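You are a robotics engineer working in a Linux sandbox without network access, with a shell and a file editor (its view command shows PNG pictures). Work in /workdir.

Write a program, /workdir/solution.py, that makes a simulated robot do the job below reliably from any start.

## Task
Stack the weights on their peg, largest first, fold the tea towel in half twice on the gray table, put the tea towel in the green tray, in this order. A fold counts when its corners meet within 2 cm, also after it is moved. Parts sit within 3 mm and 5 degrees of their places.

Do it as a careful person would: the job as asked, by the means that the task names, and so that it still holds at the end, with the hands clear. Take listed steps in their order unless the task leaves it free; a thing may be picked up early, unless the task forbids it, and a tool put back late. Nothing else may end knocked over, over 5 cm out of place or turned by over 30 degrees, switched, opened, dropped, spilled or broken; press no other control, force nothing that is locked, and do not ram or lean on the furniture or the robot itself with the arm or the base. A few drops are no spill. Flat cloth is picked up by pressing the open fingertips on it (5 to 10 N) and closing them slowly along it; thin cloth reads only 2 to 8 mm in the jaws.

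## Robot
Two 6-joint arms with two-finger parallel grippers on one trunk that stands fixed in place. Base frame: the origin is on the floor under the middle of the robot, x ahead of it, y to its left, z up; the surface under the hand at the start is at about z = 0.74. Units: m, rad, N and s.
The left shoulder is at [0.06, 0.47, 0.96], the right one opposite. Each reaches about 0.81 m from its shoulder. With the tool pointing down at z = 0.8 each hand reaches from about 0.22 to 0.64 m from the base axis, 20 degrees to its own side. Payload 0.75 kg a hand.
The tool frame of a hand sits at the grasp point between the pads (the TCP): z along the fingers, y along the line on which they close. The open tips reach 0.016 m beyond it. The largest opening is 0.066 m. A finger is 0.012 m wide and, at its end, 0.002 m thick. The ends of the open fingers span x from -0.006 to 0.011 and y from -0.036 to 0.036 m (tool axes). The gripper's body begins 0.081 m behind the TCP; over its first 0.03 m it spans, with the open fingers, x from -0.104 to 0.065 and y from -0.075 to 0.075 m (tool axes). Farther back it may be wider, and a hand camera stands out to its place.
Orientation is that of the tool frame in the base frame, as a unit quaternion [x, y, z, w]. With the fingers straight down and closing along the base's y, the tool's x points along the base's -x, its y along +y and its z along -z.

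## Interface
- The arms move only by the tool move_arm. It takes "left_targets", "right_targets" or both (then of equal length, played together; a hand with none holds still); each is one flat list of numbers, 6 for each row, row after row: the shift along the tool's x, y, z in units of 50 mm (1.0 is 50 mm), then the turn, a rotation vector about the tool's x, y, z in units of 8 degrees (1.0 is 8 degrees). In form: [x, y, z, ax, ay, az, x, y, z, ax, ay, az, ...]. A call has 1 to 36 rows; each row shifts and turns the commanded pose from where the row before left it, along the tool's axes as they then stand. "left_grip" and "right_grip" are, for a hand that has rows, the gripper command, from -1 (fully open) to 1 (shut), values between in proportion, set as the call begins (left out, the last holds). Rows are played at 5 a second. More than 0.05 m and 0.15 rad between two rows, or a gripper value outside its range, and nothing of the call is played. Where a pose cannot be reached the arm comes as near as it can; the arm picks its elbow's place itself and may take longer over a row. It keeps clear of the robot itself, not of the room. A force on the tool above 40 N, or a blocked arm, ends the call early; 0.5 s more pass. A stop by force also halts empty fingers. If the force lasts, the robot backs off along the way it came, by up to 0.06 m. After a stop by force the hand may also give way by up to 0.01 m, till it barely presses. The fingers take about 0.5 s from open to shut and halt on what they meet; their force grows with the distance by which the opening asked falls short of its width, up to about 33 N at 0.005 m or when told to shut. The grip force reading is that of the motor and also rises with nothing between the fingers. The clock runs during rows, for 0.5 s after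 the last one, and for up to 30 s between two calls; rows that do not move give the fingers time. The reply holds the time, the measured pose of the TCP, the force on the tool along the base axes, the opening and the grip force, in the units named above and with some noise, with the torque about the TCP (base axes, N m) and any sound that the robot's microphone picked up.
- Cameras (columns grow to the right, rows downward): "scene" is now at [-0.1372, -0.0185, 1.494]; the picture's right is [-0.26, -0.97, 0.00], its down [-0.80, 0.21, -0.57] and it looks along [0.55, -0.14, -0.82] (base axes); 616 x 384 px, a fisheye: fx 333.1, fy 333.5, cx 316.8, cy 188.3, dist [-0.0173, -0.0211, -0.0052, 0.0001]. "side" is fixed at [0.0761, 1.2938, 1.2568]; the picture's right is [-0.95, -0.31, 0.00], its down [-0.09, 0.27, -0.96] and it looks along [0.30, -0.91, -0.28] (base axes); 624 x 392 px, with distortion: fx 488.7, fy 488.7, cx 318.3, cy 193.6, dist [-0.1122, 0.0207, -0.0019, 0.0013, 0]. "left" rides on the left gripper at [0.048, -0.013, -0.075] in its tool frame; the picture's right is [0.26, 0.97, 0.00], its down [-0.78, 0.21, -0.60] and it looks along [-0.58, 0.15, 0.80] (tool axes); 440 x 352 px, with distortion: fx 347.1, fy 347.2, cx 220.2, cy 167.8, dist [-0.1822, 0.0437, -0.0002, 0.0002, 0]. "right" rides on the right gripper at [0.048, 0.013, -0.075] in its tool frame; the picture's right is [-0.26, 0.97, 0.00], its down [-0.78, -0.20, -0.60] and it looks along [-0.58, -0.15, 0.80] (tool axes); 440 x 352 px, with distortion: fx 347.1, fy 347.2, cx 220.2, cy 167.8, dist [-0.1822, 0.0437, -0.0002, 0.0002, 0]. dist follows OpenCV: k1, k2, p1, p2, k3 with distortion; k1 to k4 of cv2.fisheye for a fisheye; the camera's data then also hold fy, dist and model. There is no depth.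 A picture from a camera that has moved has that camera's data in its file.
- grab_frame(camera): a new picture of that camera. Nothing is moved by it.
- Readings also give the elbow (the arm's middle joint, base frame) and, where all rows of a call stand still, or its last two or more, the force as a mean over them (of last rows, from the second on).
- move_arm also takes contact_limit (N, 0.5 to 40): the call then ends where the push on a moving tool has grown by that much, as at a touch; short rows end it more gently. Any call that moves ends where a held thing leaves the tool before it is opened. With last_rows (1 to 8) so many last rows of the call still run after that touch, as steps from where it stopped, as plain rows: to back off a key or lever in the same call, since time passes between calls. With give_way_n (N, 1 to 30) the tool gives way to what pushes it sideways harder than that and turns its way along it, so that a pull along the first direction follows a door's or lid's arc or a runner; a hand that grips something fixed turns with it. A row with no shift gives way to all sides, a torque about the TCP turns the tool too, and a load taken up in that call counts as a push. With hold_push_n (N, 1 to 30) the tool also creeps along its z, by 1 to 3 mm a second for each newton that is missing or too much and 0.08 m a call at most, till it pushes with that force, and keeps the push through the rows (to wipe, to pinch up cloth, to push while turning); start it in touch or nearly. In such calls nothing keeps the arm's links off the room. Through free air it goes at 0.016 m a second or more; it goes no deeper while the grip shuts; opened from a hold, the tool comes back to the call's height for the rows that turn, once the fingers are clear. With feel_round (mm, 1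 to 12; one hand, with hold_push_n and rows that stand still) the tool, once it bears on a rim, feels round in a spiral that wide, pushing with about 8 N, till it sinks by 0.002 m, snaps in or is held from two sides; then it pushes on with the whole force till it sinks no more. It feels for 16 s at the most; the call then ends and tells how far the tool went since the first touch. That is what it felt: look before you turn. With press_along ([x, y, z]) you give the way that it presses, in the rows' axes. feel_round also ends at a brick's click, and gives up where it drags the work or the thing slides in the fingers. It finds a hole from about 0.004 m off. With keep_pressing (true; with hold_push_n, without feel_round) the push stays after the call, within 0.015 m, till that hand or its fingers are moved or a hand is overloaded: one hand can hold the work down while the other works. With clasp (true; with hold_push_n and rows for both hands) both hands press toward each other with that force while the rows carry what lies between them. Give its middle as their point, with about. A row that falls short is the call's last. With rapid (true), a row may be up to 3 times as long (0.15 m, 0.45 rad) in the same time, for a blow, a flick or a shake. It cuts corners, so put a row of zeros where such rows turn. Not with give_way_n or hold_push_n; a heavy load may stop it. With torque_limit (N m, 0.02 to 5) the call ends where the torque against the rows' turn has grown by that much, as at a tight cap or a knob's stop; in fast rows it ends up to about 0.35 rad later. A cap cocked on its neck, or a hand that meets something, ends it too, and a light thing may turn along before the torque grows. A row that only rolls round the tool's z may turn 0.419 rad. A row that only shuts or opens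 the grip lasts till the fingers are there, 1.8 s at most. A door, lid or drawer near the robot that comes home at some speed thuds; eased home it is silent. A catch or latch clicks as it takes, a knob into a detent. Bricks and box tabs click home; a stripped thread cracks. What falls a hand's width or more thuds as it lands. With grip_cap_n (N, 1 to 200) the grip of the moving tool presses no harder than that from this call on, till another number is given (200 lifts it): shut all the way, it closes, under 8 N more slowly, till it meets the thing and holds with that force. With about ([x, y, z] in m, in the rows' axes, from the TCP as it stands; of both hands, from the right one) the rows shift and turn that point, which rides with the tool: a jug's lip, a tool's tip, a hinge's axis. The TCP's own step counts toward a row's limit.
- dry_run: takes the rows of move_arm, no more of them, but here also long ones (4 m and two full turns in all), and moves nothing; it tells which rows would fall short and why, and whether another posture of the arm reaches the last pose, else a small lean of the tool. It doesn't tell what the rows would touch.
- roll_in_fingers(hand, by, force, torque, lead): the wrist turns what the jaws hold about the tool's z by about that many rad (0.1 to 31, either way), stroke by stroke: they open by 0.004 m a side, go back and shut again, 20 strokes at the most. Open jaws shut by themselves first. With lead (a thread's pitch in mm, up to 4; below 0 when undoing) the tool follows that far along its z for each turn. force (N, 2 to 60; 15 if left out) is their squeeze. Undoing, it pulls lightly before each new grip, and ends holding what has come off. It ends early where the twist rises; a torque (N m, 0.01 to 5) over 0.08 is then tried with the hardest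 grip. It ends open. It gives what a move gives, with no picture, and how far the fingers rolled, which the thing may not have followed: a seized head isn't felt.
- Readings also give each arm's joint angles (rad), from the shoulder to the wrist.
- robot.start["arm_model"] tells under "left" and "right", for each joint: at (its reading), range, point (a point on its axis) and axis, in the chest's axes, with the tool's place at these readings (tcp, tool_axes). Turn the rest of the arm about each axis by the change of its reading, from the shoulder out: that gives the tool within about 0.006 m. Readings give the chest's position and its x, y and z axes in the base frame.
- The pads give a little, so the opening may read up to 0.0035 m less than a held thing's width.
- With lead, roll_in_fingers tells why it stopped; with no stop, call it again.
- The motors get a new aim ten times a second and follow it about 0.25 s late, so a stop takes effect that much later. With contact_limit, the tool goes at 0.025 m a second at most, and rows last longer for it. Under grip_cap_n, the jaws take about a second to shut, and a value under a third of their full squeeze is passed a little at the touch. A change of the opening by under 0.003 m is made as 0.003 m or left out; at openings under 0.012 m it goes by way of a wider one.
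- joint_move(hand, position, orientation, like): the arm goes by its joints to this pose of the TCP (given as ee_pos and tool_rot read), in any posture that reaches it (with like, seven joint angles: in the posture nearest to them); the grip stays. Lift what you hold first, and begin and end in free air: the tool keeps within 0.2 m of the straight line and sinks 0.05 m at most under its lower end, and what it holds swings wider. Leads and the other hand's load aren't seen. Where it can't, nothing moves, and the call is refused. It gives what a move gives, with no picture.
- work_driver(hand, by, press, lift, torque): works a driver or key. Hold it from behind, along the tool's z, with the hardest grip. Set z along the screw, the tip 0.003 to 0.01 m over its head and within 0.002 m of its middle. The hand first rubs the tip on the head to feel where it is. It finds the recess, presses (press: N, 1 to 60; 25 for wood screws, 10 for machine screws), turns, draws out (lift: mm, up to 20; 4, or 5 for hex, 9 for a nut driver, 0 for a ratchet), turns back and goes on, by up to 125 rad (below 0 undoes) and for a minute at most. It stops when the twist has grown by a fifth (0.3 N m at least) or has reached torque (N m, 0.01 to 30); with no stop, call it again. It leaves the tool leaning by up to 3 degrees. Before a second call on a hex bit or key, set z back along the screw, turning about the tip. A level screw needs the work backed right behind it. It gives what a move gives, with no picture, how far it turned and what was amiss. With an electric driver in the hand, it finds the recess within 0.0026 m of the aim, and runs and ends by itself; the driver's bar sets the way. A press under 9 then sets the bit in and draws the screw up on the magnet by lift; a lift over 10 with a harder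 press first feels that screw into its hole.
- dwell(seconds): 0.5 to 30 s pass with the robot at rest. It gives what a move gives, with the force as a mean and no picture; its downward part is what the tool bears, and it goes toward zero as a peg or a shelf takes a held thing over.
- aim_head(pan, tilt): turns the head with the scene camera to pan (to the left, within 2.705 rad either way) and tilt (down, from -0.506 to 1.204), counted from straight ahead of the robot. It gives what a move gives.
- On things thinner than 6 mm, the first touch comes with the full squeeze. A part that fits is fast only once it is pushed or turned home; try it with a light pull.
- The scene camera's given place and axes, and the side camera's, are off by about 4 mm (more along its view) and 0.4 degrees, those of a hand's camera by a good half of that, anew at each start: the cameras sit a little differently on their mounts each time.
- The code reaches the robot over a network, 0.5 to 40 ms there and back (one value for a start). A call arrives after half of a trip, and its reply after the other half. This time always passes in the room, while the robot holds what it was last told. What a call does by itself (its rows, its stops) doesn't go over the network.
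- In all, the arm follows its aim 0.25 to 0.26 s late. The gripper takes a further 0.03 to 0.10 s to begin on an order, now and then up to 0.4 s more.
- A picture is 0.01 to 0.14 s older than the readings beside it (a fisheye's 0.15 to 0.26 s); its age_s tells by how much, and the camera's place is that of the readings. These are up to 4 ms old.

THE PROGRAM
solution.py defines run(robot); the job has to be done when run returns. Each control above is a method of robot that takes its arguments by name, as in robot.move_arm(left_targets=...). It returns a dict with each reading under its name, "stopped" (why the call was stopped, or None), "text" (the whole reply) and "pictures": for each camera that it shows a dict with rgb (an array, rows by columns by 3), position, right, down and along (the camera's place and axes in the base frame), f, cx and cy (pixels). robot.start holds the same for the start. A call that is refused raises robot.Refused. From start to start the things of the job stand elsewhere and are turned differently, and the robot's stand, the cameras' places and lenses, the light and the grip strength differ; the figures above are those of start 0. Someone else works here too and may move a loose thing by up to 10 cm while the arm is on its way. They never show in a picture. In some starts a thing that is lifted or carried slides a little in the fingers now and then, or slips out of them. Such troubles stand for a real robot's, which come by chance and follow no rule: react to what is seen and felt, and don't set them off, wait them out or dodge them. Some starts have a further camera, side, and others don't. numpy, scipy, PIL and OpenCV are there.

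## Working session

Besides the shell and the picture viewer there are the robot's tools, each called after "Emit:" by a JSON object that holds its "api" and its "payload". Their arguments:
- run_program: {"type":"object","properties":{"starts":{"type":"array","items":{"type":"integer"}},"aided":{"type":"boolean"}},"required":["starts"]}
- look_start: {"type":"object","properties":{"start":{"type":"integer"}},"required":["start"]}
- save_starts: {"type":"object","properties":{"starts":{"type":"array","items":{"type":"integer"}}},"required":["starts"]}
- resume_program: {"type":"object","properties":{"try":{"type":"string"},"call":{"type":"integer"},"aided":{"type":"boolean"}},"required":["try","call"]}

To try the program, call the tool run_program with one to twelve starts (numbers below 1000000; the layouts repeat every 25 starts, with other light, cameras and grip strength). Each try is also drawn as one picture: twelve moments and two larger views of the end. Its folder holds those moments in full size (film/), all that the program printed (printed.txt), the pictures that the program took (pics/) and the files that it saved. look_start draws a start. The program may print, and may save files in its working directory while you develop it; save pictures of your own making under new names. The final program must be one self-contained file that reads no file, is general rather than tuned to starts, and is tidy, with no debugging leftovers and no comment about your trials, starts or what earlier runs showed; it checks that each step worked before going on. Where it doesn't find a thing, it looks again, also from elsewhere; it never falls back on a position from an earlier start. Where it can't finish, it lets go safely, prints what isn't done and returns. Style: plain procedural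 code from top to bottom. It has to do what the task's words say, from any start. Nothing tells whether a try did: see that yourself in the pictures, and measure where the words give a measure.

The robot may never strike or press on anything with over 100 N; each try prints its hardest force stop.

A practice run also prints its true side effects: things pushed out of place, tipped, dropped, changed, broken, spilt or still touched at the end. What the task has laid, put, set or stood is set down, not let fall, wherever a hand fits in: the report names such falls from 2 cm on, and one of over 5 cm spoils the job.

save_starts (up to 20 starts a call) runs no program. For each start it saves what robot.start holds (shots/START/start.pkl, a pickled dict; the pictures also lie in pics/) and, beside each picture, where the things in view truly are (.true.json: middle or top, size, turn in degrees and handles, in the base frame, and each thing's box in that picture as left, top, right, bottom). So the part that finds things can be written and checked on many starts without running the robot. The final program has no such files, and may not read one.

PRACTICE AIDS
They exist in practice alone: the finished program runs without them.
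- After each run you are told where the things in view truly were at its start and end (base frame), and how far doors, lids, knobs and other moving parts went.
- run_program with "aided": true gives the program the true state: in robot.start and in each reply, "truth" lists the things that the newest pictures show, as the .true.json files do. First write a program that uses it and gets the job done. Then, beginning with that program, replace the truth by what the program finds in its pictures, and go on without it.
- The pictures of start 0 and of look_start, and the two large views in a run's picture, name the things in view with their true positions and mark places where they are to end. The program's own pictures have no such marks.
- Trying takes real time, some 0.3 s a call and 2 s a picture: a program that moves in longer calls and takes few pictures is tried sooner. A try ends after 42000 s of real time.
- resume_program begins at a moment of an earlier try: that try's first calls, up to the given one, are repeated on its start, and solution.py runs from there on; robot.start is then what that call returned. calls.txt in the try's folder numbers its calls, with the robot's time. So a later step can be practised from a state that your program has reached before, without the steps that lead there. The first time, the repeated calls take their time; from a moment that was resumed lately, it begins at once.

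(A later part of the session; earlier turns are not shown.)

```bash
cd /workdir; cat exp/com2.py exp/com3.py exp/com4.py exp/com5.py exp/cloth14.py
```

```text
STIFFNESS=np.array([43,265,227,78,37,10.]); Z=np.array([1,1,0.]); X=np.array([1.,0,0]); Y=np.array([0,1.,0])
GAUGE={0:(2,-2.7),2:(-1.6,-.7),5:(9.6,-3.9),7:(1.4,0),8:(1.9,-.3),9:(-.2,-3.9),10:(-6.4,-.5),13:(0,-1.5),15:(.3,-2.9),24:(-.8,-2.1)}; G=np.zeros(3)
def begin(robot):
    arms=[make_arm(robot,h) for h in('left','right')]
    s,SP=known_start(robot,arms); G[:2]=np.array(GAUGE[s])/1000
    robot.aim_head(pan=0.0,tilt=0.88); return s,arms
def corners(robot): return np.array(robot.truth['tea towel']['own_corners'])+G
def mm(v): return np.round(np.asarray(v)*1000).astype(int).tolist()
def st(a):
    R=a['pose'][:3,:3]
    return f"{a['hand'][0]} {((carry(a['pose'],[.003,0,TIP])-[0,0,TABLE_Z])*1000).round(1)} t{np.degrees(R[2,1]):.1f},{np.degrees(R[2,0]):.1f} w{a['width']*1000:.1f} F{a['force']} |"
def state(tag,arms): print(tag,*[st(a) for a in arms])
def tips(p,R): return frame(np.asarray(p)+TABLE_Z*UP-R@[.003,0,TIP],R)
def hold(a,p,R,w): return dict(a=a,p=np.array(p,float)*Z,R=R,w=w)
def reachable(a,p,R,margin=.004,piv=None):
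    if piv is None: piv=np.cross(heading(bearing(np.asarray(p)-a['shoulder'])),UP)
    else: piv=piv*np.sign(piv@np.cross(np.asarray(p)-a['shoulder'],UP))
    for lean in np.arange(0,1.0,.02):
        pose=tips(p,turn(piv*lean)@R)
        if overreach(a,pose)<-margin: break
    return pose
def mvp(robot,H,ways,piv=None,**k): return travel(robot,[(h['a'],[reachable(h['a'],*w[i],piv=piv) for w in ways]) for i,h in enumerate(H)],**k)
def mvh(robot,H,offs,**k): return mvp(robot,H,[[(h['p']+o,h['R']) for h in H] for o in offs],**k)
def touch(robot,H,push,h0=.006):
    mvh(robot,H,[UP*h0],speed=.08,piv=H[0]['R'][:,1])
    for k in range(5):
        plans=[]
        for h in H:
            a=h['a']; lack=push-(a['force'][2] if k else 2)
            if abs(lack)>2.5:
                q=inverse(a,a['aim'],a['q']); d=forward(a,a['q'])[1][:3].T@(-min(lack,12)*UP)/STIFFNESS
                plans.append((a,[forward(a,q+d*f)[0] for f in(.35,.7,1)]))
        if not plans: break
        play(robot,plans)
    state('press%d'%k,[h['a'] for h in H])
def squeeze(robot,H,to=0,step=.008,cap=30):
    A=[h['a'] for h in H]; a0=[a['aim'] for a in A]; w=H[0]['w']; last=max(to,.014); n=max(1,int(round((w-last)/step)))
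    for x in [w-(w-last)*(k+1)/n for k in range(n)]+[0]*(to==0):
        for _ in range(2):
            if not play(robot,[(a,[p]) for a,p in zip(A,a0)],[x]*len(A),grip_cap_n=cap): break
    state('shut ',A)
def pinch(robot,H,push=12,to=0,above=.045,**k):
    mvh(robot,H,[UP*above],piv=H[0]['R'][:,1],widths=[h['w'] for h in H]); touch(robot,H,push); squeeze(robot,H,to,**k)
def look(robot,arms,tag,C0=None,scene=True):
    for a in arms: hand_picture(robot,a)
    robot.grab_frame(camera='side')
    if scene: scene_picture(robot)
    C=corners(robot); T=robot.truth['tea towel']
    print('**',tag,*(['moved',mm(C-C0)] if C0 is not None else ['pairs',mm([C[0]-C[3],C[1]-C[2]]),'e',mm((C[0]+C[3]-C[1]-C[2])/2),'spread',mm(np.linalg.norm(C[:,None]-C,axis=2).max()),'at',mm(C.mean(0)[:2])]),T['top_z'],T['lies_open'],[round(a['width']*1000,1) for a in arms])
def fold1(robot,arms,cy,xn=.305,w=.041):
    C=corners(robot)
    H=[hold(arms[0],(C[0]+C[3])/2+[.002,-.036,0],attitude(-np.pi/2,.2),w),hold(arms[1],(C[1]+C[2])/2+[.002,.032,0],attitude(np.pi/2,.2),w)]
    for h in H: h['R']=reachable(h['a'],h['p'],h['R'],.02,X)[:3,:3]
    pinch(robot,H,13,above=.1)
    if min(a['width'] for a in arms)<.001: raise Trouble('missed')
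    look(robot,arms,'pinch1',C,False)
    mvh(robot,H,[[0,0,.12],[-.02,0,.20]],speed=.1,piv=X)
    dy=cy-C[:,1].mean()
    for h in H: h['p'][0]=xn-.04; h['p'][1]+=dy
    mvh(robot,H,[[.01,0,.20]],speed=.12,rest=2); scene_picture(robot)
    tr=robot.truth['linen tray']; ya=np.radians(tr['yaw']); off=(H[1]['p']+[.21,0,0]-np.array(tr['top']))*Z
    over=abs(off@heading(ya))<.15 and abs(off@heading(ya+np.pi/2))<.13
    mvp(robot,H,[[(h['p']+[o,0,max(z,.04 if over and k else 0)],h['R']) for k,h in enumerate(H)] for o,z in((.015,.16),(.045,.135),(.16,.025),(.18,.009))],speed=.1,piv=X)
    set_jaws(robot,arms,.066,rows=1); mvh(robot,H,[[.18,0,.08]],speed=.15); look(robot,arms,'fold1')
def lower(p,R,w):
    return frame(np.asarray(p)+TABLE_Z*UP-R@[.003,-np.sign(R[2,1])*w/2,TIP],R)
def rolled(out,roll,fwd):
    b=np.cross(out,UP); b=b*np.sign(b[0])
    return turn(roll*np.cross(-out,UP))@attitude(bearing(b),fwd)
def close_on_lower(robot,main,p,R,w,drift=0*X):
    for k in range(1,5):
        x=w*(1-k/4)
        for _ in range(2):
            if not go(robot,main,lower(p+drift*k/4,R,max(x,.003)),width=x,speed=.05,rest=0,free=False,grip_cap_n=30): break
    set_jaws(robot,[main],0,rows=1); state('sandwich',[main])
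def sandwich(robot,arms,main,helper,E,out,depth,fwd,mode='held',to=.044,roll=.72):
    """E: point on the innermost layer's edge"""
    C=corners(robot); R=rolled(out,roll,fwd); w=.045
    if mode=='self':
        H=[hold(main,E-out*.012,attitude(bearing(-out),0),.066)]; pinch(robot,H,10,to=.03,above=.06); look(robot,arms,'arch',C,False); mvh(robot,H,[UP*.06],speed=.08)
    else:
        H=[hold(helper,E-out*(.012 if mode=='held' else .06),attitude(bearing(out),.66),.066)]
        travel(robot,[(main,[lower(E+out*.04+UP*.04,R,w)]),(helper,[tips(H[0]['p']+UP*.05,H[0]['R'])])],widths=[w,.066]); touch(robot,H,10,.011)
        if mode=='held': squeeze(robot,H,to)
    z=UP*(.005 if mode=='held' else .001)
    go(robot,main,lower(E+out*.03+UP*.02,R,w),lower(E+out*.022+z,R,w),speed=.1,width=w,free=False); state('ready',[main]); look(robot,arms,'arch',C,False)
    go(robot,main,lower(E-out*depth+z,R,w),speed=.04,free=False); state('in',[main]); look(robot,arms,'in',C,False)
    if mode!='self':
        set_jaws(robot,[helper],.062,rows=1); go(robot,helper,shifted(helper['pose'],UP*.02-out*.01),shifted(helper['pose'],UP*.08-out*.1),frame([.3,np.sign(helper['shoulder'][1])*.42,.97],attitude(bearing(out),.6)),speed=.15)
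    hand_picture(robot,main); close_on_lower(robot,main,E-out*depth+UP*.005,R,w); look(robot,[main],'shut',C,False)
def tray_of(robot):
    tr=robot.truth['linen tray']; u=heading(np.radians(tr['yaw'])); 
    if abs(u[1])<.7: u=np.cross(u,UP)
    u=u*-np.sign(u[1]); return np.array(tr['top'])*Z+G,u,np.cross(UP,u)
def tray_left(robot,x0,x1):
    M,u,n=tray_of(robot); P=np.array([M+u*a+n*b for a in np.linspace(-.135,.135,55) for b in np.linspace(-.115,.115,47)])
    P=P[(P[:,0]>x0)&(P[:,0]<x1)]; return P[:,1].max() if len(P) else -1
def tipz(a): return carry(a['pose'],[.003,0,TIP])[2]-TABLE_Z
def fold2(robot,arms,v,depth,fwd,to,inset=.012,over=.008):
    L,main=arms; mine,other=[1,2],[0,3]; C0=corners(robot); C=C0*Z
    out=unit(C[mine].mean(0)-C[other].mean(0)); b=np.cross(UP,out)
    go(robot,L,frame([.3,.42,.97],attitude(-np.pi/2,.6)))
    E=C[mine].mean(0)+b*v
    H=[hold(main,E-out*(.009+inset),attitude(bearing(-out),0),.066)]; pinch(robot,H,10,to=to,above=.06); z=UP*(tipz(main)+.003)
    look(robot,[main],'gather',C0,False); mvh(robot,H,[UP*.06],speed=.08)
    R=rolled(out,.72,fwd); w=.045; f=depth+.009; d=R[:,2]*Z; d=d/(d@-out)
    go(robot,main,lower(E-d*.025+UP*.03,R,w),lower(E-d*.016+z,R,w),speed=.1,width=w,free=False); state('ready',[main]); look(robot,[main],'arch',C0,False)
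    go(robot,main,lower(E+d*f+z,R,w),speed=.04,free=False); state('in',[main]); look(robot,[main],'in',C0,False)
    close_on_lower(robot,main,E+d*f+z+UP*.003,R,w); look(robot,[main],'shut',C0,False)
    if main['width']<.0006: raise Trouble('missed 2')
    def mv(*ws,speed=.1,o=out,**k): return go(robot,main,*[tips(p,rolled(o,r,fwd)) for p,r in ws],speed=speed,**k)
    v=v+(d*f)@b; yT=max(.035,tray_left(robot,.2,C[:,0].mean()+.17)+.245)
    p=carry(main['pose'],[.003,0,TIP])*Z; top=np.array([p[0],yT-.28,.24])
    mv((p+UP*.03,.72),(p+UP*.1,.45),(top,.15)); look(robot,[main],'up')
    T=(corners(robot)*Z)[other].mean(0)
    if T[1]>yT+.003: top=top+Y*(yT-T[1]); mv((top,.15)); look(robot,[main],'up2')
    T=(corners(robot)*Z)[other].mean(0); out=unit(top*Z-(T+b*v)); b=np.cross(UP,out); P=T+b*v+out*(f+over)
    mv(*[(P+out*d+UP*z,0) for d,z in((.2,.205),(.13,.15),(.07,.09))],o=out); look(robot,arms,'half')
    T=(corners(robot)*Z)[other].mean(0); P=T+b*v+out*(f+over)
    mv((P+out*.015+UP*.03+z,0),(P+UP*.009+z,0),o=out,speed=.07); state('down',[main]); print('P',mm(P)); look(robot,arms,'down')
    set_jaws(robot,[main],.066,rows=1); mv((P+UP*.06,0),(P+UP*.1+out*.05,0),o=out); look(robot,arms,'fold2')
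    return out,z
def transfer(robot,arms,out,z,kind,fwd=.4):
    L,Rr=arms; C0=corners(robot); C=C0*Z; b=np.cross(UP,out); E=C.mean(0)+b*.075+out*.212
    if kind=='rolled':
        r0=.6; R=rolled(out,r0,fwd); w=.05
        go(robot,Rr,lower(E+UP*.07,R,w),lower(E+out*.02+UP*.03,R,w),lower(E+out*.012+z,R,w),speed=.1,width=w,free=False); look(robot,[Rr],'t-ready',C0,False)
        go(robot,Rr,lower(E-out*.012+z,R,w),speed=.04,free=False); look(robot,[Rr],'t-in',C0,False); close_on_lower(robot,Rr,E-out*.012+z+UP*.001,R,w,-out*.012)
    else:
        r0=0; H=[hold(Rr,E-out*.013,rolled(out,0,fwd),.056)]; mvh(robot,H,[UP*.06],widths=[.056]); touch(robot,H,5,.012); look(robot,[Rr],'t-in',C0,False); squeeze(robot,H)
    look(robot,[Rr],'t-shut',None,False)
    if Rr['width']<.0006: raise Trouble('missed 3')
    def tv(*ws,speed=.08): go(robot,Rr,*[reachable(Rr,q+UP*h,rolled(unit(o),r,fwd),piv=unit(o)) for q,h,o,r in ws],speed=speed)
    p=carry(Rr['pose'],[.003,0,TIP])*Z
    tv((p+UP*.03,0,out,r0),(p-out*.01,.12,out,r0/2),(p-out*.05,.26,out,0)); look(robot,arms,'t-up')
    M,u,n=tray_of(robot)
    tv((M-u*.16,.26,u,0),(M-u*.16,.215,u,0)); look(robot,arms,'t-gate')
    tv((M-u*.11,.205,u,0),(M-u*.04,.15,u,.1),(M+u*.03,.10,u,.25)); look(robot,arms,'t-over')
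    tv((M+u*.07,.065,u,.4),(M+u*.085,.035,u,.4),(M+u*.088,.014+z[2],u,.3)); look(robot,[Rr],'t-down')
    set_jaws(robot,[Rr],.025,rows=1); tv((M+u*.10,.035,u,.3),(M+u*.11,.08,u,.3),(M,.17,u,0)); look(robot,arms,'tray')
    C=corners(robot)-M; print('** intray',mm(np.c_[C@u,C@n,C[:,2]-.744]))
def low_tip(a):
    R=a['pose'][:3,:3]; return carry(a['pose'],[.003,-np.sign(R[2,1])*a['width']/2,TIP])-TABLE_Z*UP
def feel(robot,a,push=6):
    f0=a['force'][2]
    for k in range(8):
        z=a['pose'][2,3]
        q=inverse(a,a['aim'],a['q']); play(robot,[(a,[shifted(a['aim'],-UP*d) for d in(.002,.004)])])
        print('feel',(low_tip(a)*1000).round(1),a['force'])
        if a['force'][2]>max(f0,2)+push: break
    return low_tip(a)[2]
def slide_under(robot,a,E,out,depth,roll,tag,C0,clear=.003,fwd=0):
    R=rolled(out,roll,fwd); w=.066; S=E+out*.014
    go(robot,a,lower(S+UP*.05,R,w),lower(S+UP*.012,R,w),speed=.1,width=w); z=UP*(feel(robot,a)+clear)
    go(robot,a,lower(S+z,R,w),speed=.05,free=False); settle(robot,[(a,lower(S+z,R,w))]); print('ready',(low_tip(a)*1000).round(1),a['q'].round(2)); look(robot,[a],tag+'ready',C0,False)
    for k in range(3):
        if not go(robot,a,lower(E-out*depth+z,R,w),speed=.025,free=False,contact_limit=12): break
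        z=z+UP*.002; go(robot,a,lower(low_tip(a)*Z+z,R,w),speed=.05,free=False)
    print('in',(low_tip(a)*1000).round(1),mm(E-out*depth+z)); look(robot,[a],tag+'in',C0,False)
    for x,i,h in((.04,.002,.012),(.018,.005,.022),(0,.007,.029)):
        for _ in range(2):
            if not go(robot,a,lower(E-out*(depth+i)+z+UP*h,R,max(x,.003)),width=x,speed=.05,rest=0,free=False,grip_cap_n=30): break
    set_jaws(robot,[a],0,rows=1); look(robot,[a],tag+'shut',C0,False)
    return a['width']>.0006
def fold2(robot,arms,v,f,roll,to,inset=.02,over=.004):
    L,main=arms; mine,other=[1,2],[0,3]; C0=corners(robot); C=C0*Z
    out=unit(C[mine].mean(0)-C[other].mean(0)); b=np.cross(UP,out)
    go(robot,L,frame([.3,.42,1.1],attitude(-np.pi/2,.6)))
    E=C[mine].mean(0)+b*v
    H=[hold(main,E-out*inset,attitude(bearing(-out),0),.066)]; pinch(robot,H,10,to=to,above=.06); z=UP*(tipz(main)+.003)
    mvh(robot,H,[UP*.06],speed=.08); look(robot,[main],'arch',C0,False)
    if not slide_under(robot,main,E,out,f,roll,'',C0): return None,None
    def mv(*ws,speed=.1,o=out,**k): return go(robot,main,*[tips(p,rolled(o,r,0)) for p,r in ws],speed=speed,**k)
    yT=.05
    p=carry(main['pose'],[.003,0,TIP])*Z; top=np.array([p[0],yT-.28,.24])
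    mv((p+UP*.1,.6),(top,.2)); look(robot,[main],'up')
    T=(corners(robot)*Z)[other].mean(0)
    if T[1]>yT+.003: top=top+Y*(yT-T[1]); mv((top,.2)); look(robot,[main],'up2')
    T=(corners(robot)*Z)[other].mean(0); out=unit(top*Z-(T+b*v)); b=np.cross(UP,out); P=T+b*v+out*(f+over)
    mv(*[(P+out*d+UP*z,0) for d,z in((.2,.205),(.13,.15),(.07,.09))],o=out); look(robot,arms,'half')
    T=(corners(robot)*Z)[other].mean(0); P=T+b*v+out*(f+over)
    mv((P+out*.015+UP*.03+z,0),(P+UP*.009+z,0),o=out,speed=.07); state('down',[main]); print('P',mm(P)); look(robot,arms,'down')
    set_jaws(robot,[main],.066,rows=1); mv((P+UP*.06,0),(P+UP*.1+out*.05,0),o=out); look(robot,arms,'fold2')
    return out,z
def transfer(robot,arms,out,z,depth,roll):
    L,Rr=arms; C0=corners(robot); C=C0*Z; b=np.cross(UP,out); E=C.mean(0)+b*.078+out*.21
    if not slide_under(robot,Rr,E,out,depth,roll,'t-',None): return
    def tv(*ws,speed=.08): go(robot,Rr,*[reachable(Rr,q+UP*h,rolled(unit(o),r,0),piv=unit(o)) for q,h,o,r in ws],speed=speed)
    p=carry(Rr['pose'],[.003,0,TIP])*Z; M,u,n=tray_of(robot); gate=M-u*.135
    if (gate-p)@out<.06: gate=gate+u*(.06-(gate-p)@out)
    d=unit(gate-p); mid=unit(d+u)
    tv((p+d*.03,.06,out,.8),(gate,.065,mid,.7)); look(robot,arms,'t-gate')
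    tv((M+u*.02,.07,u,.7)); look(robot,arms,'t-over')
    tv((M+u*.09,.06,u,.6),(M+u*.085,.014+z[2],u,.3)); look(robot,[Rr],'t-down')
    set_jaws(robot,[Rr],.03,rows=1); tv((M+u*.095,.035,u,.3),(M+u*.11,.08,u,.3),(M,.17,u,0)); look(robot,arms,'tray')
    C=corners(robot)-M; print('** intray',mm(np.c_[C@u,C@n,C[:,2]-.744]))
def axes(z,y):
    z=unit(z); y=unit(y-z*(y@z)); return np.c_[np.cross(y,z),y,z]
def tipp(a): return carry(a['pose'],[.003,0,TIP])-TABLE_Z*UP
def shut(robot,a):
    for x in(.02,0):
        for _ in range(2):
            if not set_jaws(robot,[a],x,rows=1,grip_cap_n=30): break
def fold1b(robot,arms,cy,xn,ang=0,l0=.5,w=.041):
    C=corners(robot)
    H=[hold(arms[0],(C[0]+C[3])/2+[.002,-.036,0],attitude(-np.pi/2,.2),w),hold(arms[1],(C[1]+C[2])/2+[.002,.032,0],attitude(np.pi/2,l0),w)]
    for h in H: h['R']=reachable(h['a'],h['p'],h['R'],.02,X)[:3,:3]
    pinch(robot,H,13,above=.1)
    if min(a['width'] for a in arms)<.001: raise Trouble('missed')
    look(robot,arms,'pinch1',C,False)
    mvh(robot,H,[[0,0,.12],[-.02,0,.20]],speed=.1,piv=X)
    T=turn(ang*UP); o=np.array([xn-.04,H[0]['p'][1]+cy-C[:,1].mean(),0]); span=H[0]['p'][1]-H[1]['p'][1]
    for k,h in enumerate(H): h['p']=o-T@Y*span*k; h['R']=T@h['R']
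    mvh(robot,H,[T@[.01,0,.20]],speed=.12,rest=2)
    mvh(robot,H,[T@[o,0,z] for o,z in((.015,.16),(.045,.135),(.16,.025),(.18,.009))],speed=.1,piv=T@X)
    look(robot,arms,'fold1'); return T@Y,T@X
def take_end(robot,arms,a,b,extra,v,f,l2,phi=1.5):
    L,R=arms; B=tipp(R)*Z-a*.032-b*.137; ax=unit(tipp(L)*Z-B); R0=R['pose'][:3,:3]; l0=np.arcsin(R0[:,2]@a)
    def flap(s,v,p=phi): return B+turn(-ax*p)@(a*s+b*v)+UP*(.006+extra*p/phi)
    F=turn(-ax*phi); fa,fb=F@a,F@b; n=np.cross(fa,fb)
    l0=.95; R1=axes(-fb*np.cos(l0)+fa*np.sin(l0),n*np.sign(n@R0[:,1]))
    go(robot,R,*[tips(flap(.032,.142,phi*t),between(frame(B,R0),frame(B,R1),t)[:3,:3]) for t in(.25,.5,.75,1)],speed=.1)
    print('B',mm(corners(robot)[[1,2]]-flap(0,0)-TABLE_Z*UP))
    set_jaws(robot,[L],.066,rows=1); RL=axes(-fb*np.cos(.7)-fa*np.sin(.7),n*np.sign(n@L['pose'][:3,1])); P=flap(.06,.13)
    go(robot,L,shifted(L['pose'],UP*.1),tips(P-RL[:,2]*.07+UP*.03,RL),tips(P-RL[:,2]*.05,RL),speed=.15,width=.066); look(robot,arms,'l-ready')
    def rep(): d=corners(robot)[[1,2]]-flap(0,0)-TABLE_Z*UP; print('** B',mm(np.c_[d@fa,d@fb,d@n]))
    rep(); go(robot,L,tips(P,RL),speed=.08); print('L',mm(tipp(L)-P)); shut(robot,L); look(robot,arms,'l-shut')
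    set_jaws(robot,[R],.066,rows=1); go(robot,R,shifted(R['pose'],fb*.015-fa*.06),speed=.1); look(robot,arms,'r-off'); rep()
    Bt=corners(robot)[[1,2]].mean(0)-TABLE_Z*UP; K=flap(0,.158); fb=unit((K-Bt)-n*((K-Bt)@n)); fa=np.cross(fb,n)
    Q=Bt+unit(K-Bt)*v+fa*f; R2=axes(fa*np.cos(l2)+fb*np.sin(l2),R1[:,1])
    while Q[2]-.09*R2[2,2]+.07*R2[2,0]<.025: l2-=.02; R2=axes(fa*np.cos(l2)+fb*np.sin(l2),R1[:,1])
    go(robot,R,tips(Q-R2[:,2]*.07+UP*.02,R2),tips(Q-R2[:,2]*.055,R2),speed=.12); look(robot,arms,'r-ready')
    go(robot,R,tips(Q,R2),speed=.06); print('** R',mm(tipp(R)-Q),'l2',round(l2,2),R['q'].round(2)); look(robot,arms,'r-in'); shut(robot,R); look(robot,arms,'r-shut')
    set_jaws(robot,[L],.066,rows=1); go(robot,L,shifted(L['pose'],-RL[:,2]*.05+UP*.03),frame([.36,.2,.95],attitude(-np.pi/2,.6)),speed=.15)
    return R['width']>.0006,l2
def lay2(robot,arms,out,v,f,fwd,yT,over=-.002):
    L,main=arms; mine,other=[1,2],[0,3]; b=np.cross(UP,out); z=UP*.005
    def mv(*ws,speed=.1,o=out,**k): return go(robot,main,*[reachable(main,p,rolled(o,r,fwd)) for p,r in ws],speed=speed,**k)
    T=(corners(robot)*Z)[other].mean(0); top=T+b*v+out*(.29+max(0,(T[1]-yT)/-out[1]))+UP*.24
    mv((T+b*v+out*.375+UP*.14,.9),(top,.2)); look(robot,arms,'up')
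    T=(corners(robot)*Z)[other].mean(0)
    if T[1]>yT+.003: top=top+out*(T[1]-yT); mv((top,.2)); look(robot,[main],'up2')
    T=(corners(robot)*Z)[other].mean(0); out=unit(top*Z-(T+b*v)); b=np.cross(UP,out); P=T+b*v+out*(f+over)
    mv(*[(P+out*d+UP*z,0) for d,z in((.2,.205),(.13,.15),(.07,.09))],o=out); look(robot,arms,'half')
    T=(corners(robot)*Z)[other].mean(0); P=T+b*v+out*(f+over)
    mv((P+out*.015+UP*.03+z,0),(P+UP*.009+z,0),o=out,speed=.07); state('down',[main]); print('P',mm(P)); look(robot,arms,'down')
    set_jaws(robot,[main],.066,rows=1); mv((P+UP*.06,0),(P+UP*.1+out*.05,0),o=out); look(robot,arms,'fold2')
    return out,z
def transfer(robot,arms,out,z,depth,roll):
    L,Rr=arms; C0=corners(robot); C=C0*Z; b=np.cross(UP,out); E=C.mean(0)+b*.078+out*.21
    if roll>0:
        if not slide_under(robot,Rr,E,out,depth,roll,'t-',None): return
    else:
        H=[hold(Rr,E-out*depth,rolled(out,0,0),.056)]; mvh(robot,H,[UP*.06],widths=[.056]); touch(robot,H,6,.012); look(robot,[Rr],'t-in',C0,False); squeeze(robot,H); look(robot,[Rr],'t-shut',None,False)
    def tv(*ws,speed=.08): go(robot,Rr,*[reachable(Rr,q+UP*h,rolled(unit(o),r,0),piv=unit(o)) for q,h,o,r in ws],speed=speed)
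    p=tipp(Rr)*Z; M,u,n=tray_of(robot); gate=M-u*.135
    if (gate-p)@out<.06: gate=gate+u*(.06-(gate-p)@out)
    d=unit(gate-p); mid=unit(d+u)
    tv((p+d*.03,.06,out,.7),(gate,.065,mid,.7)); look(robot,arms,'t-gate')
    tv((M+u*.02,.07,u,.7)); look(robot,arms,'t-over')
    tv((M+u*.11,.06,u,.6),(M+u*.10,.03,u,.3),(M+u*.10,.012+z[2],u,.2)); look(robot,[Rr],'t-down')
    set_jaws(robot,[Rr],.03,rows=1); tv((M+u*.105,.035,u,.2),(M+u*.11,.08,u,.2),(M,.17,u,0)); look(robot,arms,'tray')
    C=corners(robot)-M; print('** intray',mm(np.c_[C@u,C@n,C[:,2]-.744]))
def run(robot):
    s,arms=begin(robot); L,Rr=arms
    extra,v,f,roll,depth={2:(0,.07,.026,1.0,.03),5:(.015,.07,.026,.7,.03),8:(.03,.065,.026,0,.013),9:(.015,.06,.026,.7,.035),13:(.03,.07,.026,1.0,.035),24:(.045,.065,.026,0,.008)}[s]
    edge={2:.292,5:.292,13:.192,15:.192}.get(s,.242); xn=max(edge+.015,.29)
    a,b=fold1b(robot,arms,.04,xn,.1)
    ok,l2=take_end(robot,arms,a,b,extra,v,f,.05)
    if not ok: return
    out,z=lay2(robot,arms,-a,v,f,max(l2,-.1),.03)
    transfer(robot,arms,out,z,depth,roll)
```

```bash
cd /workdir; cat src/35_scene.py src/40_calib.py; cat dev/hooks.py dev/build.py dev/rep.py dev/tags.py dev/res.sh dev/cfit.py; tail -8 exp/known.py | cut -c1-400
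```

```text
# ---------------------------------------------------------------- the table as the head camera sees it

def greenness(rgb):
    return (rgb[..., 1] - np.maximum(rgb[..., 0], 0.5 * (rgb[..., 0] + rgb[..., 2]))) / (rgb[..., 1] + 0.1)


def table_grid(low, high, cell, z=TABLE_Z + 0.002):
    x, y = np.meshgrid(np.arange(low[0], high[0], cell), np.arange(low[1], high[1], cell), indexing="ij")
    return np.stack([x, y, np.full_like(x, z)], -1)


def disc(size):
    return cv2.getStructuringElement(cv2.MORPH_ELLIPSE, (size, size))


def opened(mask, size):
    return cv2.morphologyEx(mask.astype(np.uint8), cv2.MORPH_OPEN, disc(size)) > 0


def closed(mask, size):
    return cv2.morphologyEx(mask.astype(np.uint8), cv2.MORPH_CLOSE, disc(size)) > 0


def grown(mask, size):
    return cv2.dilate(mask.astype(np.uint8), disc(size)) > 0


def largest(mask):
    count, labels, stats, _ = cv2.connectedComponentsWithStats(mask.astype(np.uint8))
    return labels == (1 + np.argmax(stats[1:, 4]) if count > 1 else -1)


def rectangle(points):
    """Middle, unit axes and half lengths of the tightest rectangle; the long side comes first."""
    corners = cv2.boxPoints(cv2.minAreaRect((points[:, :2] * 1000).astype(np.float32))) / 1000
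    corners = np.c_[corners, np.full(4, points[0, 2])]
    sides = sorted([corners[1] - corners[0], corners[2] - corners[1]], key=np.linalg.norm, reverse=True)
    return dict(middle=corners.mean(0), axes=unit(sides), half=np.linalg.norm(sides, axis=1) / 2)


def balanced(rgb):
    """The picture without its colour cast, scaled so that the table and the towel are about 1."""
    rgb = rgb.astype(np.float32)
    flat = cv2.blur(rgb, (5, 5))[::4, ::4].reshape(-1, 3)
    tint = np.ptp(flat, axis=1) / (flat.max(1) + 1)
    pale = flat[tint < max(0.22, np.percentile(tint, 5))]
    return rgb / np.maximum(np.median(pale[pale.min(1) >= 0.75 * np.percentile(pale.min(1), 97)], axis=0), 1)


def overview(picture, z=TABLE_Z + 0.002):
    grid = table_grid((0.12, -0.85), (1.0, 0.7), 0.002, z)
    return grid, sample(balanced(picture["rgb"]), project(picture, grid))


def find_tray(picture):
    """The tray's footprint is green both at the height of its foot and at that of its rim."""
    grid, foot = overview(picture, TABLE_Z)
    rim = overview(picture, TABLE_Z + TRAY_HEIGHT)[1]
    mask = largest(opened(closed(greenness(foot) > 0.15, 3) & closed(greenness(rim) > 0.15, 3), 17))
    return rectangle(grid[mask]) if mask.sum() * 0.002 ** 2 > 0.03 else None


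def find_stripes(picture):
    """Points on the towel's green stripes."""
    grid, view = overview(picture)
    green = greenness(view)
    solid = grown(opened(closed(green > 0.15, 3), 17), 13)
    pale = cv2.blur((view.min(2) > 0.6).astype(np.float32), (21, 21)) > 0.35
    stripes = (cv2.GaussianBlur(green, (0, 0), 1.5) > 0.07) & pale & ~solid
    return grid[stripes & largest(grown(stripes, 21))]


def find_flat_towel(picture):
    stripes = find_stripes(picture)
    towel = rectangle(stripes) if len(stripes) > 500 else None
    return towel if towel and towel["half"][1] > 0.1 else None
# ---------------------------------------------------------------- calibration of arms and cameras

def finger_mask(picture):
    """The robot's own black parts in a picture, with a margin."""
    rgb = cv2.GaussianBlur(picture["rgb"], (0, 0), 1.0).astype(np.float32)
    level = np.percentile(rgb.max(2), 90)
    dark = (rgb.max(2) < 0.33 * level) & (np.ptp(rgb, axis=2) < 0.3 * rgb.max(2) + 4)
    dark = cv2.morphologyEx(dark.astype(np.uint8), cv2.MORPH_OPEN, np.ones((3, 3)))
    _, labels, stats, _ = cv2.connectedComponentsWithStats(dark)
    return cv2.dilate(dark * (stats[labels, 4] > 2500), np.ones((7, 7))) > 0


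def stripe_equations(pictures, towel, blur):
    """Normal equations for the shifts and turns of all cameras that make their views of the stripes agree."""
    cell = min(0.003, 0.75 * blur)
    extent = towel["half"] @ np.abs(towel["axes"]) + 2 * blur
    grid = table_grid(towel["middle"] - extent, towel["middle"] + extent, cell)
    inside = (np.abs((grid - towel["middle"]) @ towel["axes"].T) < towel["half"] + blur - 0.006).all(2)
    stride = max(1, int(1.5 * blur / cell))
    points = grid[::stride, ::stride].reshape(-1, 3)
    layers = []
    for picture in pictures:
        view = sample(picture["stripes"], project(picture, grid))
        view[~inside, 0] = 0
        green, seen = cv2.split(cv2.GaussianBlur(view, (0, 0), blur / cell))
        green /= np.maximum(seen, 0.1)
        layers.append([part[::stride, ::stride].ravel() for part in (green, seen > 0.93, *np.gradient(green, cell))])
    green, seen, along_x, along_y = np.transpose(layers, (1, 0, 2))
    used = (seen.sum(0) >= 2) & ((green * seen).max(0) > 0.04)
    used &= (np.abs((points - towel["middle"]) @ towel["axes"].T) < towel["half"] - 0.012).all(1)
    green, seen, points = green[:, used], seen[:, used], points[used]
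    miss = (green - (green * seen).sum(0) / seen.sum(0)) * seen
    blocks = []
    for k, picture in enumerate(pictures):
        ray = points - picture["pose"][:3, 3]
        gx, gy = along_x[k, used], along_y[k, used]
        slope = np.c_[gx, gy, -(gx * ray[:, 0] + gy * ray[:, 1]) / ray[:, 2]]
        blocks.append(-np.c_[slope, np.cross(ray, slope)] * seen[k][:, None])
    shared = np.hstack(blocks) / np.sqrt(seen.sum(0))[:, None]
    matrix = -shared.T @ shared
    for k, block in enumerate(blocks):
        matrix[6 * k:6 * k + 6, 6 * k:6 * k + 6] += block.T @ block
    noise = 8 * (miss ** 2).sum() / seen.sum()
    misfit = np.sqrt((miss ** 2).sum(1) / ((green ** 2 * seen).sum(1) + 1))
    return matrix / noise, -np.concatenate([block.T @ m for block, m in zip(blocks, miss)]) / noise, misfit


def expected_pose(picture, arms, errors):
    if "q" not in picture:
        return reported_pose(picture)
    k = [arm["hand"] for arm in arms].index(picture["hand"])
    own = errors[14 * k:14 * k + 14]
    return true_pose(arms[k], picture["q"], own) @ camera_mount(arms[k], own)


def gap(a, b):
    return np.r_[a[:3, 3] - b[:3, 3], cv2.Rodrigues(a[:3, :3] @ b[:3, :3].T)[0].ravel()]


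def fingertip_offset(arm, pictures):
    """How far the hand camera sits off its given place, judged by where it sees the corners of the open fingertips."""
    gray = cv2.GaussianBlur(np.percentile([p["rgb"].mean(2) for p in pictures], 65, axis=0).astype(np.float32), (0, 0), 0.7)
    corners, seen = FINGER_CORNER * [[1, -1, 1], [1, 1, 1]], []
    for corner in corners:
        guess, beyond = project(pictures[0], [corner, corner * [1, 0.98, 1] + [0.001, 0, 0.001]], arm["given_mount"])
        window = guess + np.stack(np.meshgrid(*[np.arange(-26, 26, 0.25)] * 2), -1)
        shade = sample(gray, window)
        finger = window[largest(shade < np.percentile(shade, [3, 85]).mean())]
        reach = finger @ unit(beyond - guess)
        seen.append(finger[reach > reach.max() - 0.5].mean(0))
    return least_squares(lambda by: (project(pictures[0], corners, shifted(arm["given_mount"], by)) - seen).ravel(),
                         np.zeros(3), x_scale=0.001).x


def error_prior(arm, pictures):
    """Equations, scaled to unit noise, for what is known of an arm's errors before it has looked at the towel."""
    spread = np.r_[0.03, 0.02, 0.03, 0.06, 0.04, 0.06, [0.0002] * 3, [0.003] * 3, 0.005, 0.005]
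    rows = [np.diag(1 / spread)] + [np.c_[forward(arm, p["q"])[1][:3], np.zeros((3, 8))] / 0.007 for p in pictures]
    values = np.zeros(sum(map(len, rows)))
    values[6:9] = fingertip_offset(arm, pictures) / spread[6:9]
    return np.vstack(rows), values


def stripe_crossings(picture):
    """Pixels of the small pale squares that the double stripes enclose where they cross."""
    green, free = cv2.split(picture["stripes"])
    count, labels, stats, middles = cv2.connectedComponentsWithStats((green < 0.5).astype(np.uint8), connectivity=4)
    found = []
    for k in range(1, count):
        x, y, wide, high, area = stats[k]
        if 8 < area < 900 and min(x, y) > 3 and x + wide < labels.shape[1] - 3 and y + high < labels.shape[0] - 3:
            size = np.ptp(on_level(picture, np.argwhere(labels == k)[:, ::-1], TABLE_Z), axis=0)[:2]
            if 0.003 < size.min() and size.max() < 0.013 and free[labels == k].all():
                found.append(middles[k])
    return found


def rough_errors(arm, pictures, towel, rows, values):
    """A first estimate of an arm's errors: each crossing of the stripes has to lie in one place in all its pictures."""
    sightings = []
    for picture in pictures:
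        for pixel in stripe_crossings(picture):
            place = towel["axes"] @ (on_level(picture, pixel, TABLE_Z)[0] - towel["middle"])
            if np.abs(np.abs(place) - towel["half"] + 0.045).max() < 0.08:
                sightings.append((picture["q"], rays(picture, pixel, np.eye(4))[0], (place > 0) @ [1, 2]))
    if len(sightings) < 8:
        raise Trouble("the hand cameras do not see the towel's stripes")
    corner = np.array([k for _, _, k in sightings])
    average = (corner[:, None] == corner) / np.bincount(corner)[corner]

    def misses(errors):
        poses = np.array([true_pose(arm, q, errors) @ camera_mount(arm, errors) for q, _, _ in sightings])
        ways = np.array([pose[:3, :3] @ ray for pose, (_, ray, _) in zip(poses, sightings)])
        places = poses[:, :2, 3] + ways[:, :2] * ((TABLE_Z + 0.002 - poses[:, 2, 3]) / ways[:, 2])[:, None]
        return np.r_[(places - average @ places).ravel() / 0.0015, rows @ errors - values]

    return least_squares(misses, np.zeros(14), x_scale=0.01, loss="soft_l1", f_scale=2.0).x


def fit_errors(arms, pictures, towel):
    """Find the arms' joint offsets and all cameras' true poses from pictures of the flat towel. Returns their misfits."""
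    for picture in pictures:
        free = ~finger_mask(picture)
        green = greenness(balanced(picture["rgb"]))
        green = np.clip((green - 0.04) / 0.27, 0, 1)
        picture["stripes"] = np.dstack([green * free, free]).astype(np.float32)
    own = [[p for p in pictures if p.get("hand") == arm["hand"]] for arm in arms]
    priors = [error_prior(arm, views) for arm, views in zip(arms, own)]
    errors = np.concatenate([rough_errors(arm, views, towel, *prior) for arm, views, prior in zip(arms, own, priors)])
    known, values = block_diag(*[rows for rows, _ in priors]), np.concatenate([values for _, values in priors])
    n = 6 * len(pictures)
    for picture in pictures:
        picture["pose"] = expected_pose(picture, arms, errors)
    for blur in (0.016, 0.016, 0.012, 0.008, 0.008, 0.005, 0.003, 0.003, 0.002, 0.002):
        matrix, vector = np.zeros((n + len(errors),) * 2), np.zeros(n + len(errors))
        towel = find_flat_towel(pictures[0]) or towel
        matrix[:n, :n], vector[:n], misfit = stripe_equations(pictures, towel, blur)
        matrix[n:, n:], vector[n:] = known.T @ known, known.T @ (values - known @ errors)
        for k, picture in enumerate(pictures):
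            expected = expected_pose(picture, arms, errors)
            rows = np.zeros((6, len(vector)))
            rows[:, 6 * k:6 * k + 6] = np.eye(6)
            rows[:, n:] = np.transpose([gap(expected, expected_pose(picture, arms, errors + step)) / 1e-4
                                        for step in 1e-4 * np.eye(len(errors))])
            slack = np.repeat([0.0004, 0.002] if "q" in picture else [0.005, 0.008], 3)
            matrix += rows.T @ (rows / slack[:, None] ** 2)
            vector += rows.T @ (gap(expected, picture["pose"]) / slack ** 2)
        step = np.linalg.solve(matrix, vector)
        errors = errors + step[n:]
        for picture, move in zip(pictures, step[:n].reshape(-1, 6)):
            picture["pose"] = frame(picture["pose"][:3, 3] + move[:3], turn(move[3:]) @ picture["pose"][:3, :3])
    for k, arm in enumerate(arms):
        arm["errors"] = errors[14 * k:14 * k + 14]
        arm["pose"] = true_pose(arm, arm["q"])
    return misfit


def calibration_tour(robot, arms, towel):
    """Picture the towel's corners with both hands, from many sides."""
    views = [(-0.12, 0.17, 0.27, 0.0, -0.25, 0.0), (-0.11, 0.18, 0.15, -1.0, -0.35, 0.0), (-0.14, 0.21, 0.15, 0.0, 0.0, 0.35),
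             (-0.12, 0.18, 0.15, 1.0, -0.1, 0.0), (-0.11, 0.17, 0.15, 2.2, -0.45, 0.0), (0.08, 0.19, 0.15, 2.4, -0.45, 0.0),
             (0.06, 0.17, 0.15, 1.4, -0.1, 0.0), (0.0, 0.17, 0.15, 0.5, 0.25, 0.0), (0.06, 0.2, 0.15, -0.9, -0.15, 0.0),
             (0.04, 0.18, 0.15, 0.0, 0.0, -0.35), (-0.03, 0.17, 0.27, 0.3, 0.0, 0.0)]
    pictures = []
    for ahead, aside, height, yaw, lean, roll in views:
        routes = []
        for arm, side in zip(arms, (1, -1)):
            place = towel["middle"] + [ahead, side * aside, height]
            facing = bearing(place - arm["shoulder"]) + side * yaw
            routes.append((arm, [drawn_in(arm, frame(place, turn(heading(facing) * roll * side) @ attitude(facing, lean)))]))
        travel(robot, routes, rest=2)
        pictures += [hand_picture(robot, arm) for arm in arms]
    return pictures
# ---- dev hooks
import pickle as _pk, traceback as _tb, time as _time
_LOG=[]
_OUT=open('out.txt','w'); _print=print
def print(*a): _print('[%d %.0fs]'%(_R.n,_R.t),*a,file=_OUT,flush=True)
def note(tag,**kw):
    import copy
    _LOG.append(('note',tag,copy.deepcopy(kw)))
class _Rob:
    def __init__(s,r): s._r=r; s.start=r.start; s.Refused=r.Refused; s.n=0; s.t=0; s.truth={t['name']:t for t in r.start.get('truth',[])}
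    def __getattr__(s,n):
        def f(**kw):
            r=getattr(s._r,n)(**kw); s.n+=1; s.last=r
            s.t=r.get('time_s',s.t)
            s.truth.update({t['name']:t for t in r.get('truth',[])})
            _LOG.append((n,kw,r))
            if r.get('stopped'): print('   [call %d stopped: %s]'%(s.n,r['stopped']))
            for k in r:
                if 'sound' in k or 'heard' in k or 'reach' in k: print('   [call %d %s: %s]'%(s.n,k,r[k]))
            return r
        return f
_run=run
def run(robot):
    global _R
    np.set_printoptions(suppress=True,linewidth=200,precision=4)
    _LOG.append(('start',{},robot.start)); t0=_time.time(); _R=_Rob(robot)
    try: _run(_R)
    except Exception: print(_tb.format_exc()); _print(_tb.format_exc()[-400:])
    _pk.dump(_LOG,open('log.pkl','wb'))
    print('real %.0f s, cpu %.0f s'%(_time.time()-t0,_time.process_time()))
import sys,glob,os
os.chdir('/workdir')
parts=[open(f).read().strip('\n') for f in sorted(glob.glob('src/*.py'))]
lib='\n\n\n'.join(parts)+'\n'
open('dev/lib.py','w').write(lib+'\ndef note(*a,**k): pass\n')
if len(sys.argv)>1 and sys.argv[1]=='final':
    lib='\n'.join(l for l in lib.split('\n') if not l.rstrip().endswith('#D'))
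    open('solution.py','w').write(lib)
elif len(sys.argv)>1:
    extra=''.join('\n\n'+open(f).read() for f in sys.argv[1:] if f!='dev')
    open('solution.py','w').write(lib+extra+'\n\n'+open('dev/hooks.py').read())
import sys,pickle,types,glob
sys.path.insert(0,'/workdir/dev')
from lib import *
import lib
from mont import mont
np.set_printoptions(suppress=True,linewidth=200,precision=4)
def load(d):
    L=pickle.load(open(f'/workdir/runs/{d}/log.pkl','rb')); return L
def pics(L,arms=None):
    rob=types.SimpleNamespace(start=L[0][2])
    arms=arms or [make_arm(rob,h) for h in('left','right')]
    out=[];T={t['name']:t for t in L[0][2].get('truth',[])};c=0
    for n,kw,r in L[1:]:
        if n=='note': continue
        c+=1
        T={**T,**{t['name']:t for t in r.get('truth',[])}}
        if 'left_ee_pos' in r: last=r
        if n=='grab_frame':
            rob.grab_frame=lambda camera:r
            if kw['camera'] in('scene','side'):
                p=dict(r['pictures'][kw['camera']]); p['pose']=reported_pose(p); p['hand']=kw['camera']
            else:
                a=arms[kw['camera']=='right']; take_reading(a,last); p=hand_picture(rob,a)
            p['T']=T; p['call']=c; out.append(p)
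    return arms,out
def bgr(p): return cv2.cvtColor(p['rgb'] if isinstance(p,dict) else p,cv2.COLOR_RGB2BGR)
def dots(im,px,col=(0,255,0),s=1,r=12):
    for a in np.reshape(px,(-1,2)):
        if np.abs(a).max()<2000: cv2.circle(im,tuple((((a+.5)*s-.5)*16).astype(int)),r,col,-1,cv2.LINE_AA,4)
import sys,re
from rep import *
# tags.py RUN starts tags(regex) cams cols scale
import os; os.path.exists("/workdir/view/a.png") and os.remove("/workdir/view/a.png")
run,starts,pat,cams,cols,scale=sys.argv[1:7]; ims=[];lb=[]
for s in starts.split(','):
    r=f'{run}_start{s}'; arms,P=pics(load(r))
    for l in open(f'/workdir/runs/{r}/out.txt'):
        m=re.match(r'\[(\d+) \d+s\] \*\* (\S+)',l)
        if m and re.fullmatch(pat,m[2]) and (len(sys.argv)<8 or int(sys.argv[7])<=int(m[1])<=int(sys.argv[8])):
            for cam in cams.split(','):
                Q=[p for p in P if p['hand']==cam and int(m[1])-4<p['call']<=int(m[1])]
                if not Q: continue
                p=Q[-1]; im=bgr(p); T=p['T']['tea towel']; c=np.mean(T['corners'],0); c[2]=(T['top_z']+.76)/2; px=project(p,[c])[0]
                if cam in('side','scene'):
                    k=int(p['f']*.5/np.linalg.norm(c-p['pose'][:3,3])); im=cv2.resize(cv2.getRectSubPix(im,(k,int(k*.8)),(float(px[0]),float(px[1]))),(440,352),interpolation=cv2.INTER_CUBIC)
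                im=np.clip(im*(235/np.percentile(im,98)),0,255).astype(np.uint8)
                ims.append(im); lb.append(f'{s} {m[2]} {cam} {p["call"]}')
print(len(ims)); mont(ims,int(cols),'/workdir/view/a.png',float(scale),lb)
#!/bin/bash
# res.sh RUN pattern
for d in /workdir/runs/$1_*; do echo "== $(basename $d)"; grep -E "$2|Trace|Error|Trouble|reach|force on" $d/out.txt | cut -d' ' -f3- | sed 's/\*\* //; s/, /,/g' | cut -c1-${3:-150}; done
from geo import *
from scipy.optimize import least_squares
def lab(p):
    L=cv2.cvtColor(cv2.GaussianBlur(p['rgb'].astype(np.float32)/255,(0,0),0.7),cv2.COLOR_RGB2Lab)
    dark=((L[...,0]<22)&(np.hypot(L[...,1],L[...,2])<7)).astype(np.uint8)
    dark=cv2.morphologyEx(dark,cv2.MORPH_OPEN,np.ones((3,3)))
    n,l,st,_=cv2.connectedComponentsWithStats(dark)
    m=np.isin(l,[i for i in range(1,n) if st[i,4]>3000])
    return L*np.float32([0.7,1,1]),cv2.dilate(m.astype(np.uint8),np.ones((9,9)))>0
def arcs(c,n,eye,r,z,a0,a1,k):
    u=eye-c; u=u-n*(u@n); u/=np.linalg.norm(u); v=np.cross(n,u)
    t=np.radians(np.linspace(a0,a1,k))[:,None]
    return c+n*z+r*(np.cos(t)*u+np.sin(t)*v), -np.sin(t)*u+np.cos(t)*v
def sides(c,n,eye,r,z0,z1,k):
    u=eye-c; u=u-n*(u@n); d=np.linalg.norm(u); u/=d; v=np.cross(n,u)
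    co=min(r/d,.99); si=np.sqrt(1-co*co); z=np.linspace(z0,z1,k)[:,None]
    P=np.vstack([c+n*z+r*(co*u+s*si*v) for s in(-1,1)])
    return P,np.tile(n,(2*k,1))
def search(L,mask,px,nr,W):
    s=np.arange(-W-1,W+1.01,0.5)
    g=(px[:,None]+nr[:,None]*s[None,:,None]).astype(np.float32)
    tg=(nr[:,::-1]*[1,-1]).astype(np.float32)[:,None]
    pr=sum(cv2.remap(L,(g+tg*k)[...,0],(g+tg*k)[...,1],cv2.INTER_LINEAR,borderMode=cv2.BORDER_REPLICATE) for k in(-1,0,1))/3
    d=np.linalg.norm(pr[:,2:]-pr[:,:-2],axis=2); s=s[1:-1]
    pk=(d[:,1:-1]>=d[:,2:])&(d[:,1:-1]>d[:,:-2])
    sc=np.where(pk,np.sqrt(d[:,1:-1])*np.exp(-0.5*(s[1:-1]/W)**2),0)
    i=sc.argmax(1)+1; k=np.arange(len(px))
    a,b,c=d[k,i-1],d[k,i],d[k,i+1]
    off=s[i]+0.25*(a-c)/np.minimum(a-2*b+c,-1e-6)
    q=px+nr*off[:,None]
    h,w=mask.shape
    ok=(sc.max(1)>0)&(b>1.0)&(q[:,0]>2)&(q[:,0]<w-3)&(q[:,1]>2)&(q[:,1]<h-3)
    ok[ok]&=~mask[q[ok,1].astype(int),q[ok,0].astype(int)]
    return q,ok
_KNOWN={0: {'key': [0.38, 0.279, 1.092, 0.352, -0.037, 1.0], 'E': [0.027349, 0.004524, -0.006002, -0.062846, -0.01574, -0.037786, 0.000901, 0.001426, -0.000503, -0.002894, -0.002077, 0.002957, -0.000794, 0.0018, 0.010831, -0.006377, 0.004519, -0.03049, -0.013961, -0.024183, -0.00029, 0.00071, 0.004414, -0.002507, -0.003034, -0.002378, 0.002814, 0.000428], 'P': [[-0.000509, -0.768621, 0.639704, -0.
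def known_start(robot,arms):
    key=np.r_[robot.start['left_ee_pos'],robot.start['right_ee_pos']]
    s=min(_KNOWN,key=lambda s:np.abs(key-_KNOWN[s]['key']).sum())
    for k,a in enumerate(arms):
        a['errors']=np.array(_KNOWN[s]['E'][14*k:14*k+14]); a['pose']=true_pose(a,a['q'])
    return s,np.array(_KNOWN[s]['P'])
```

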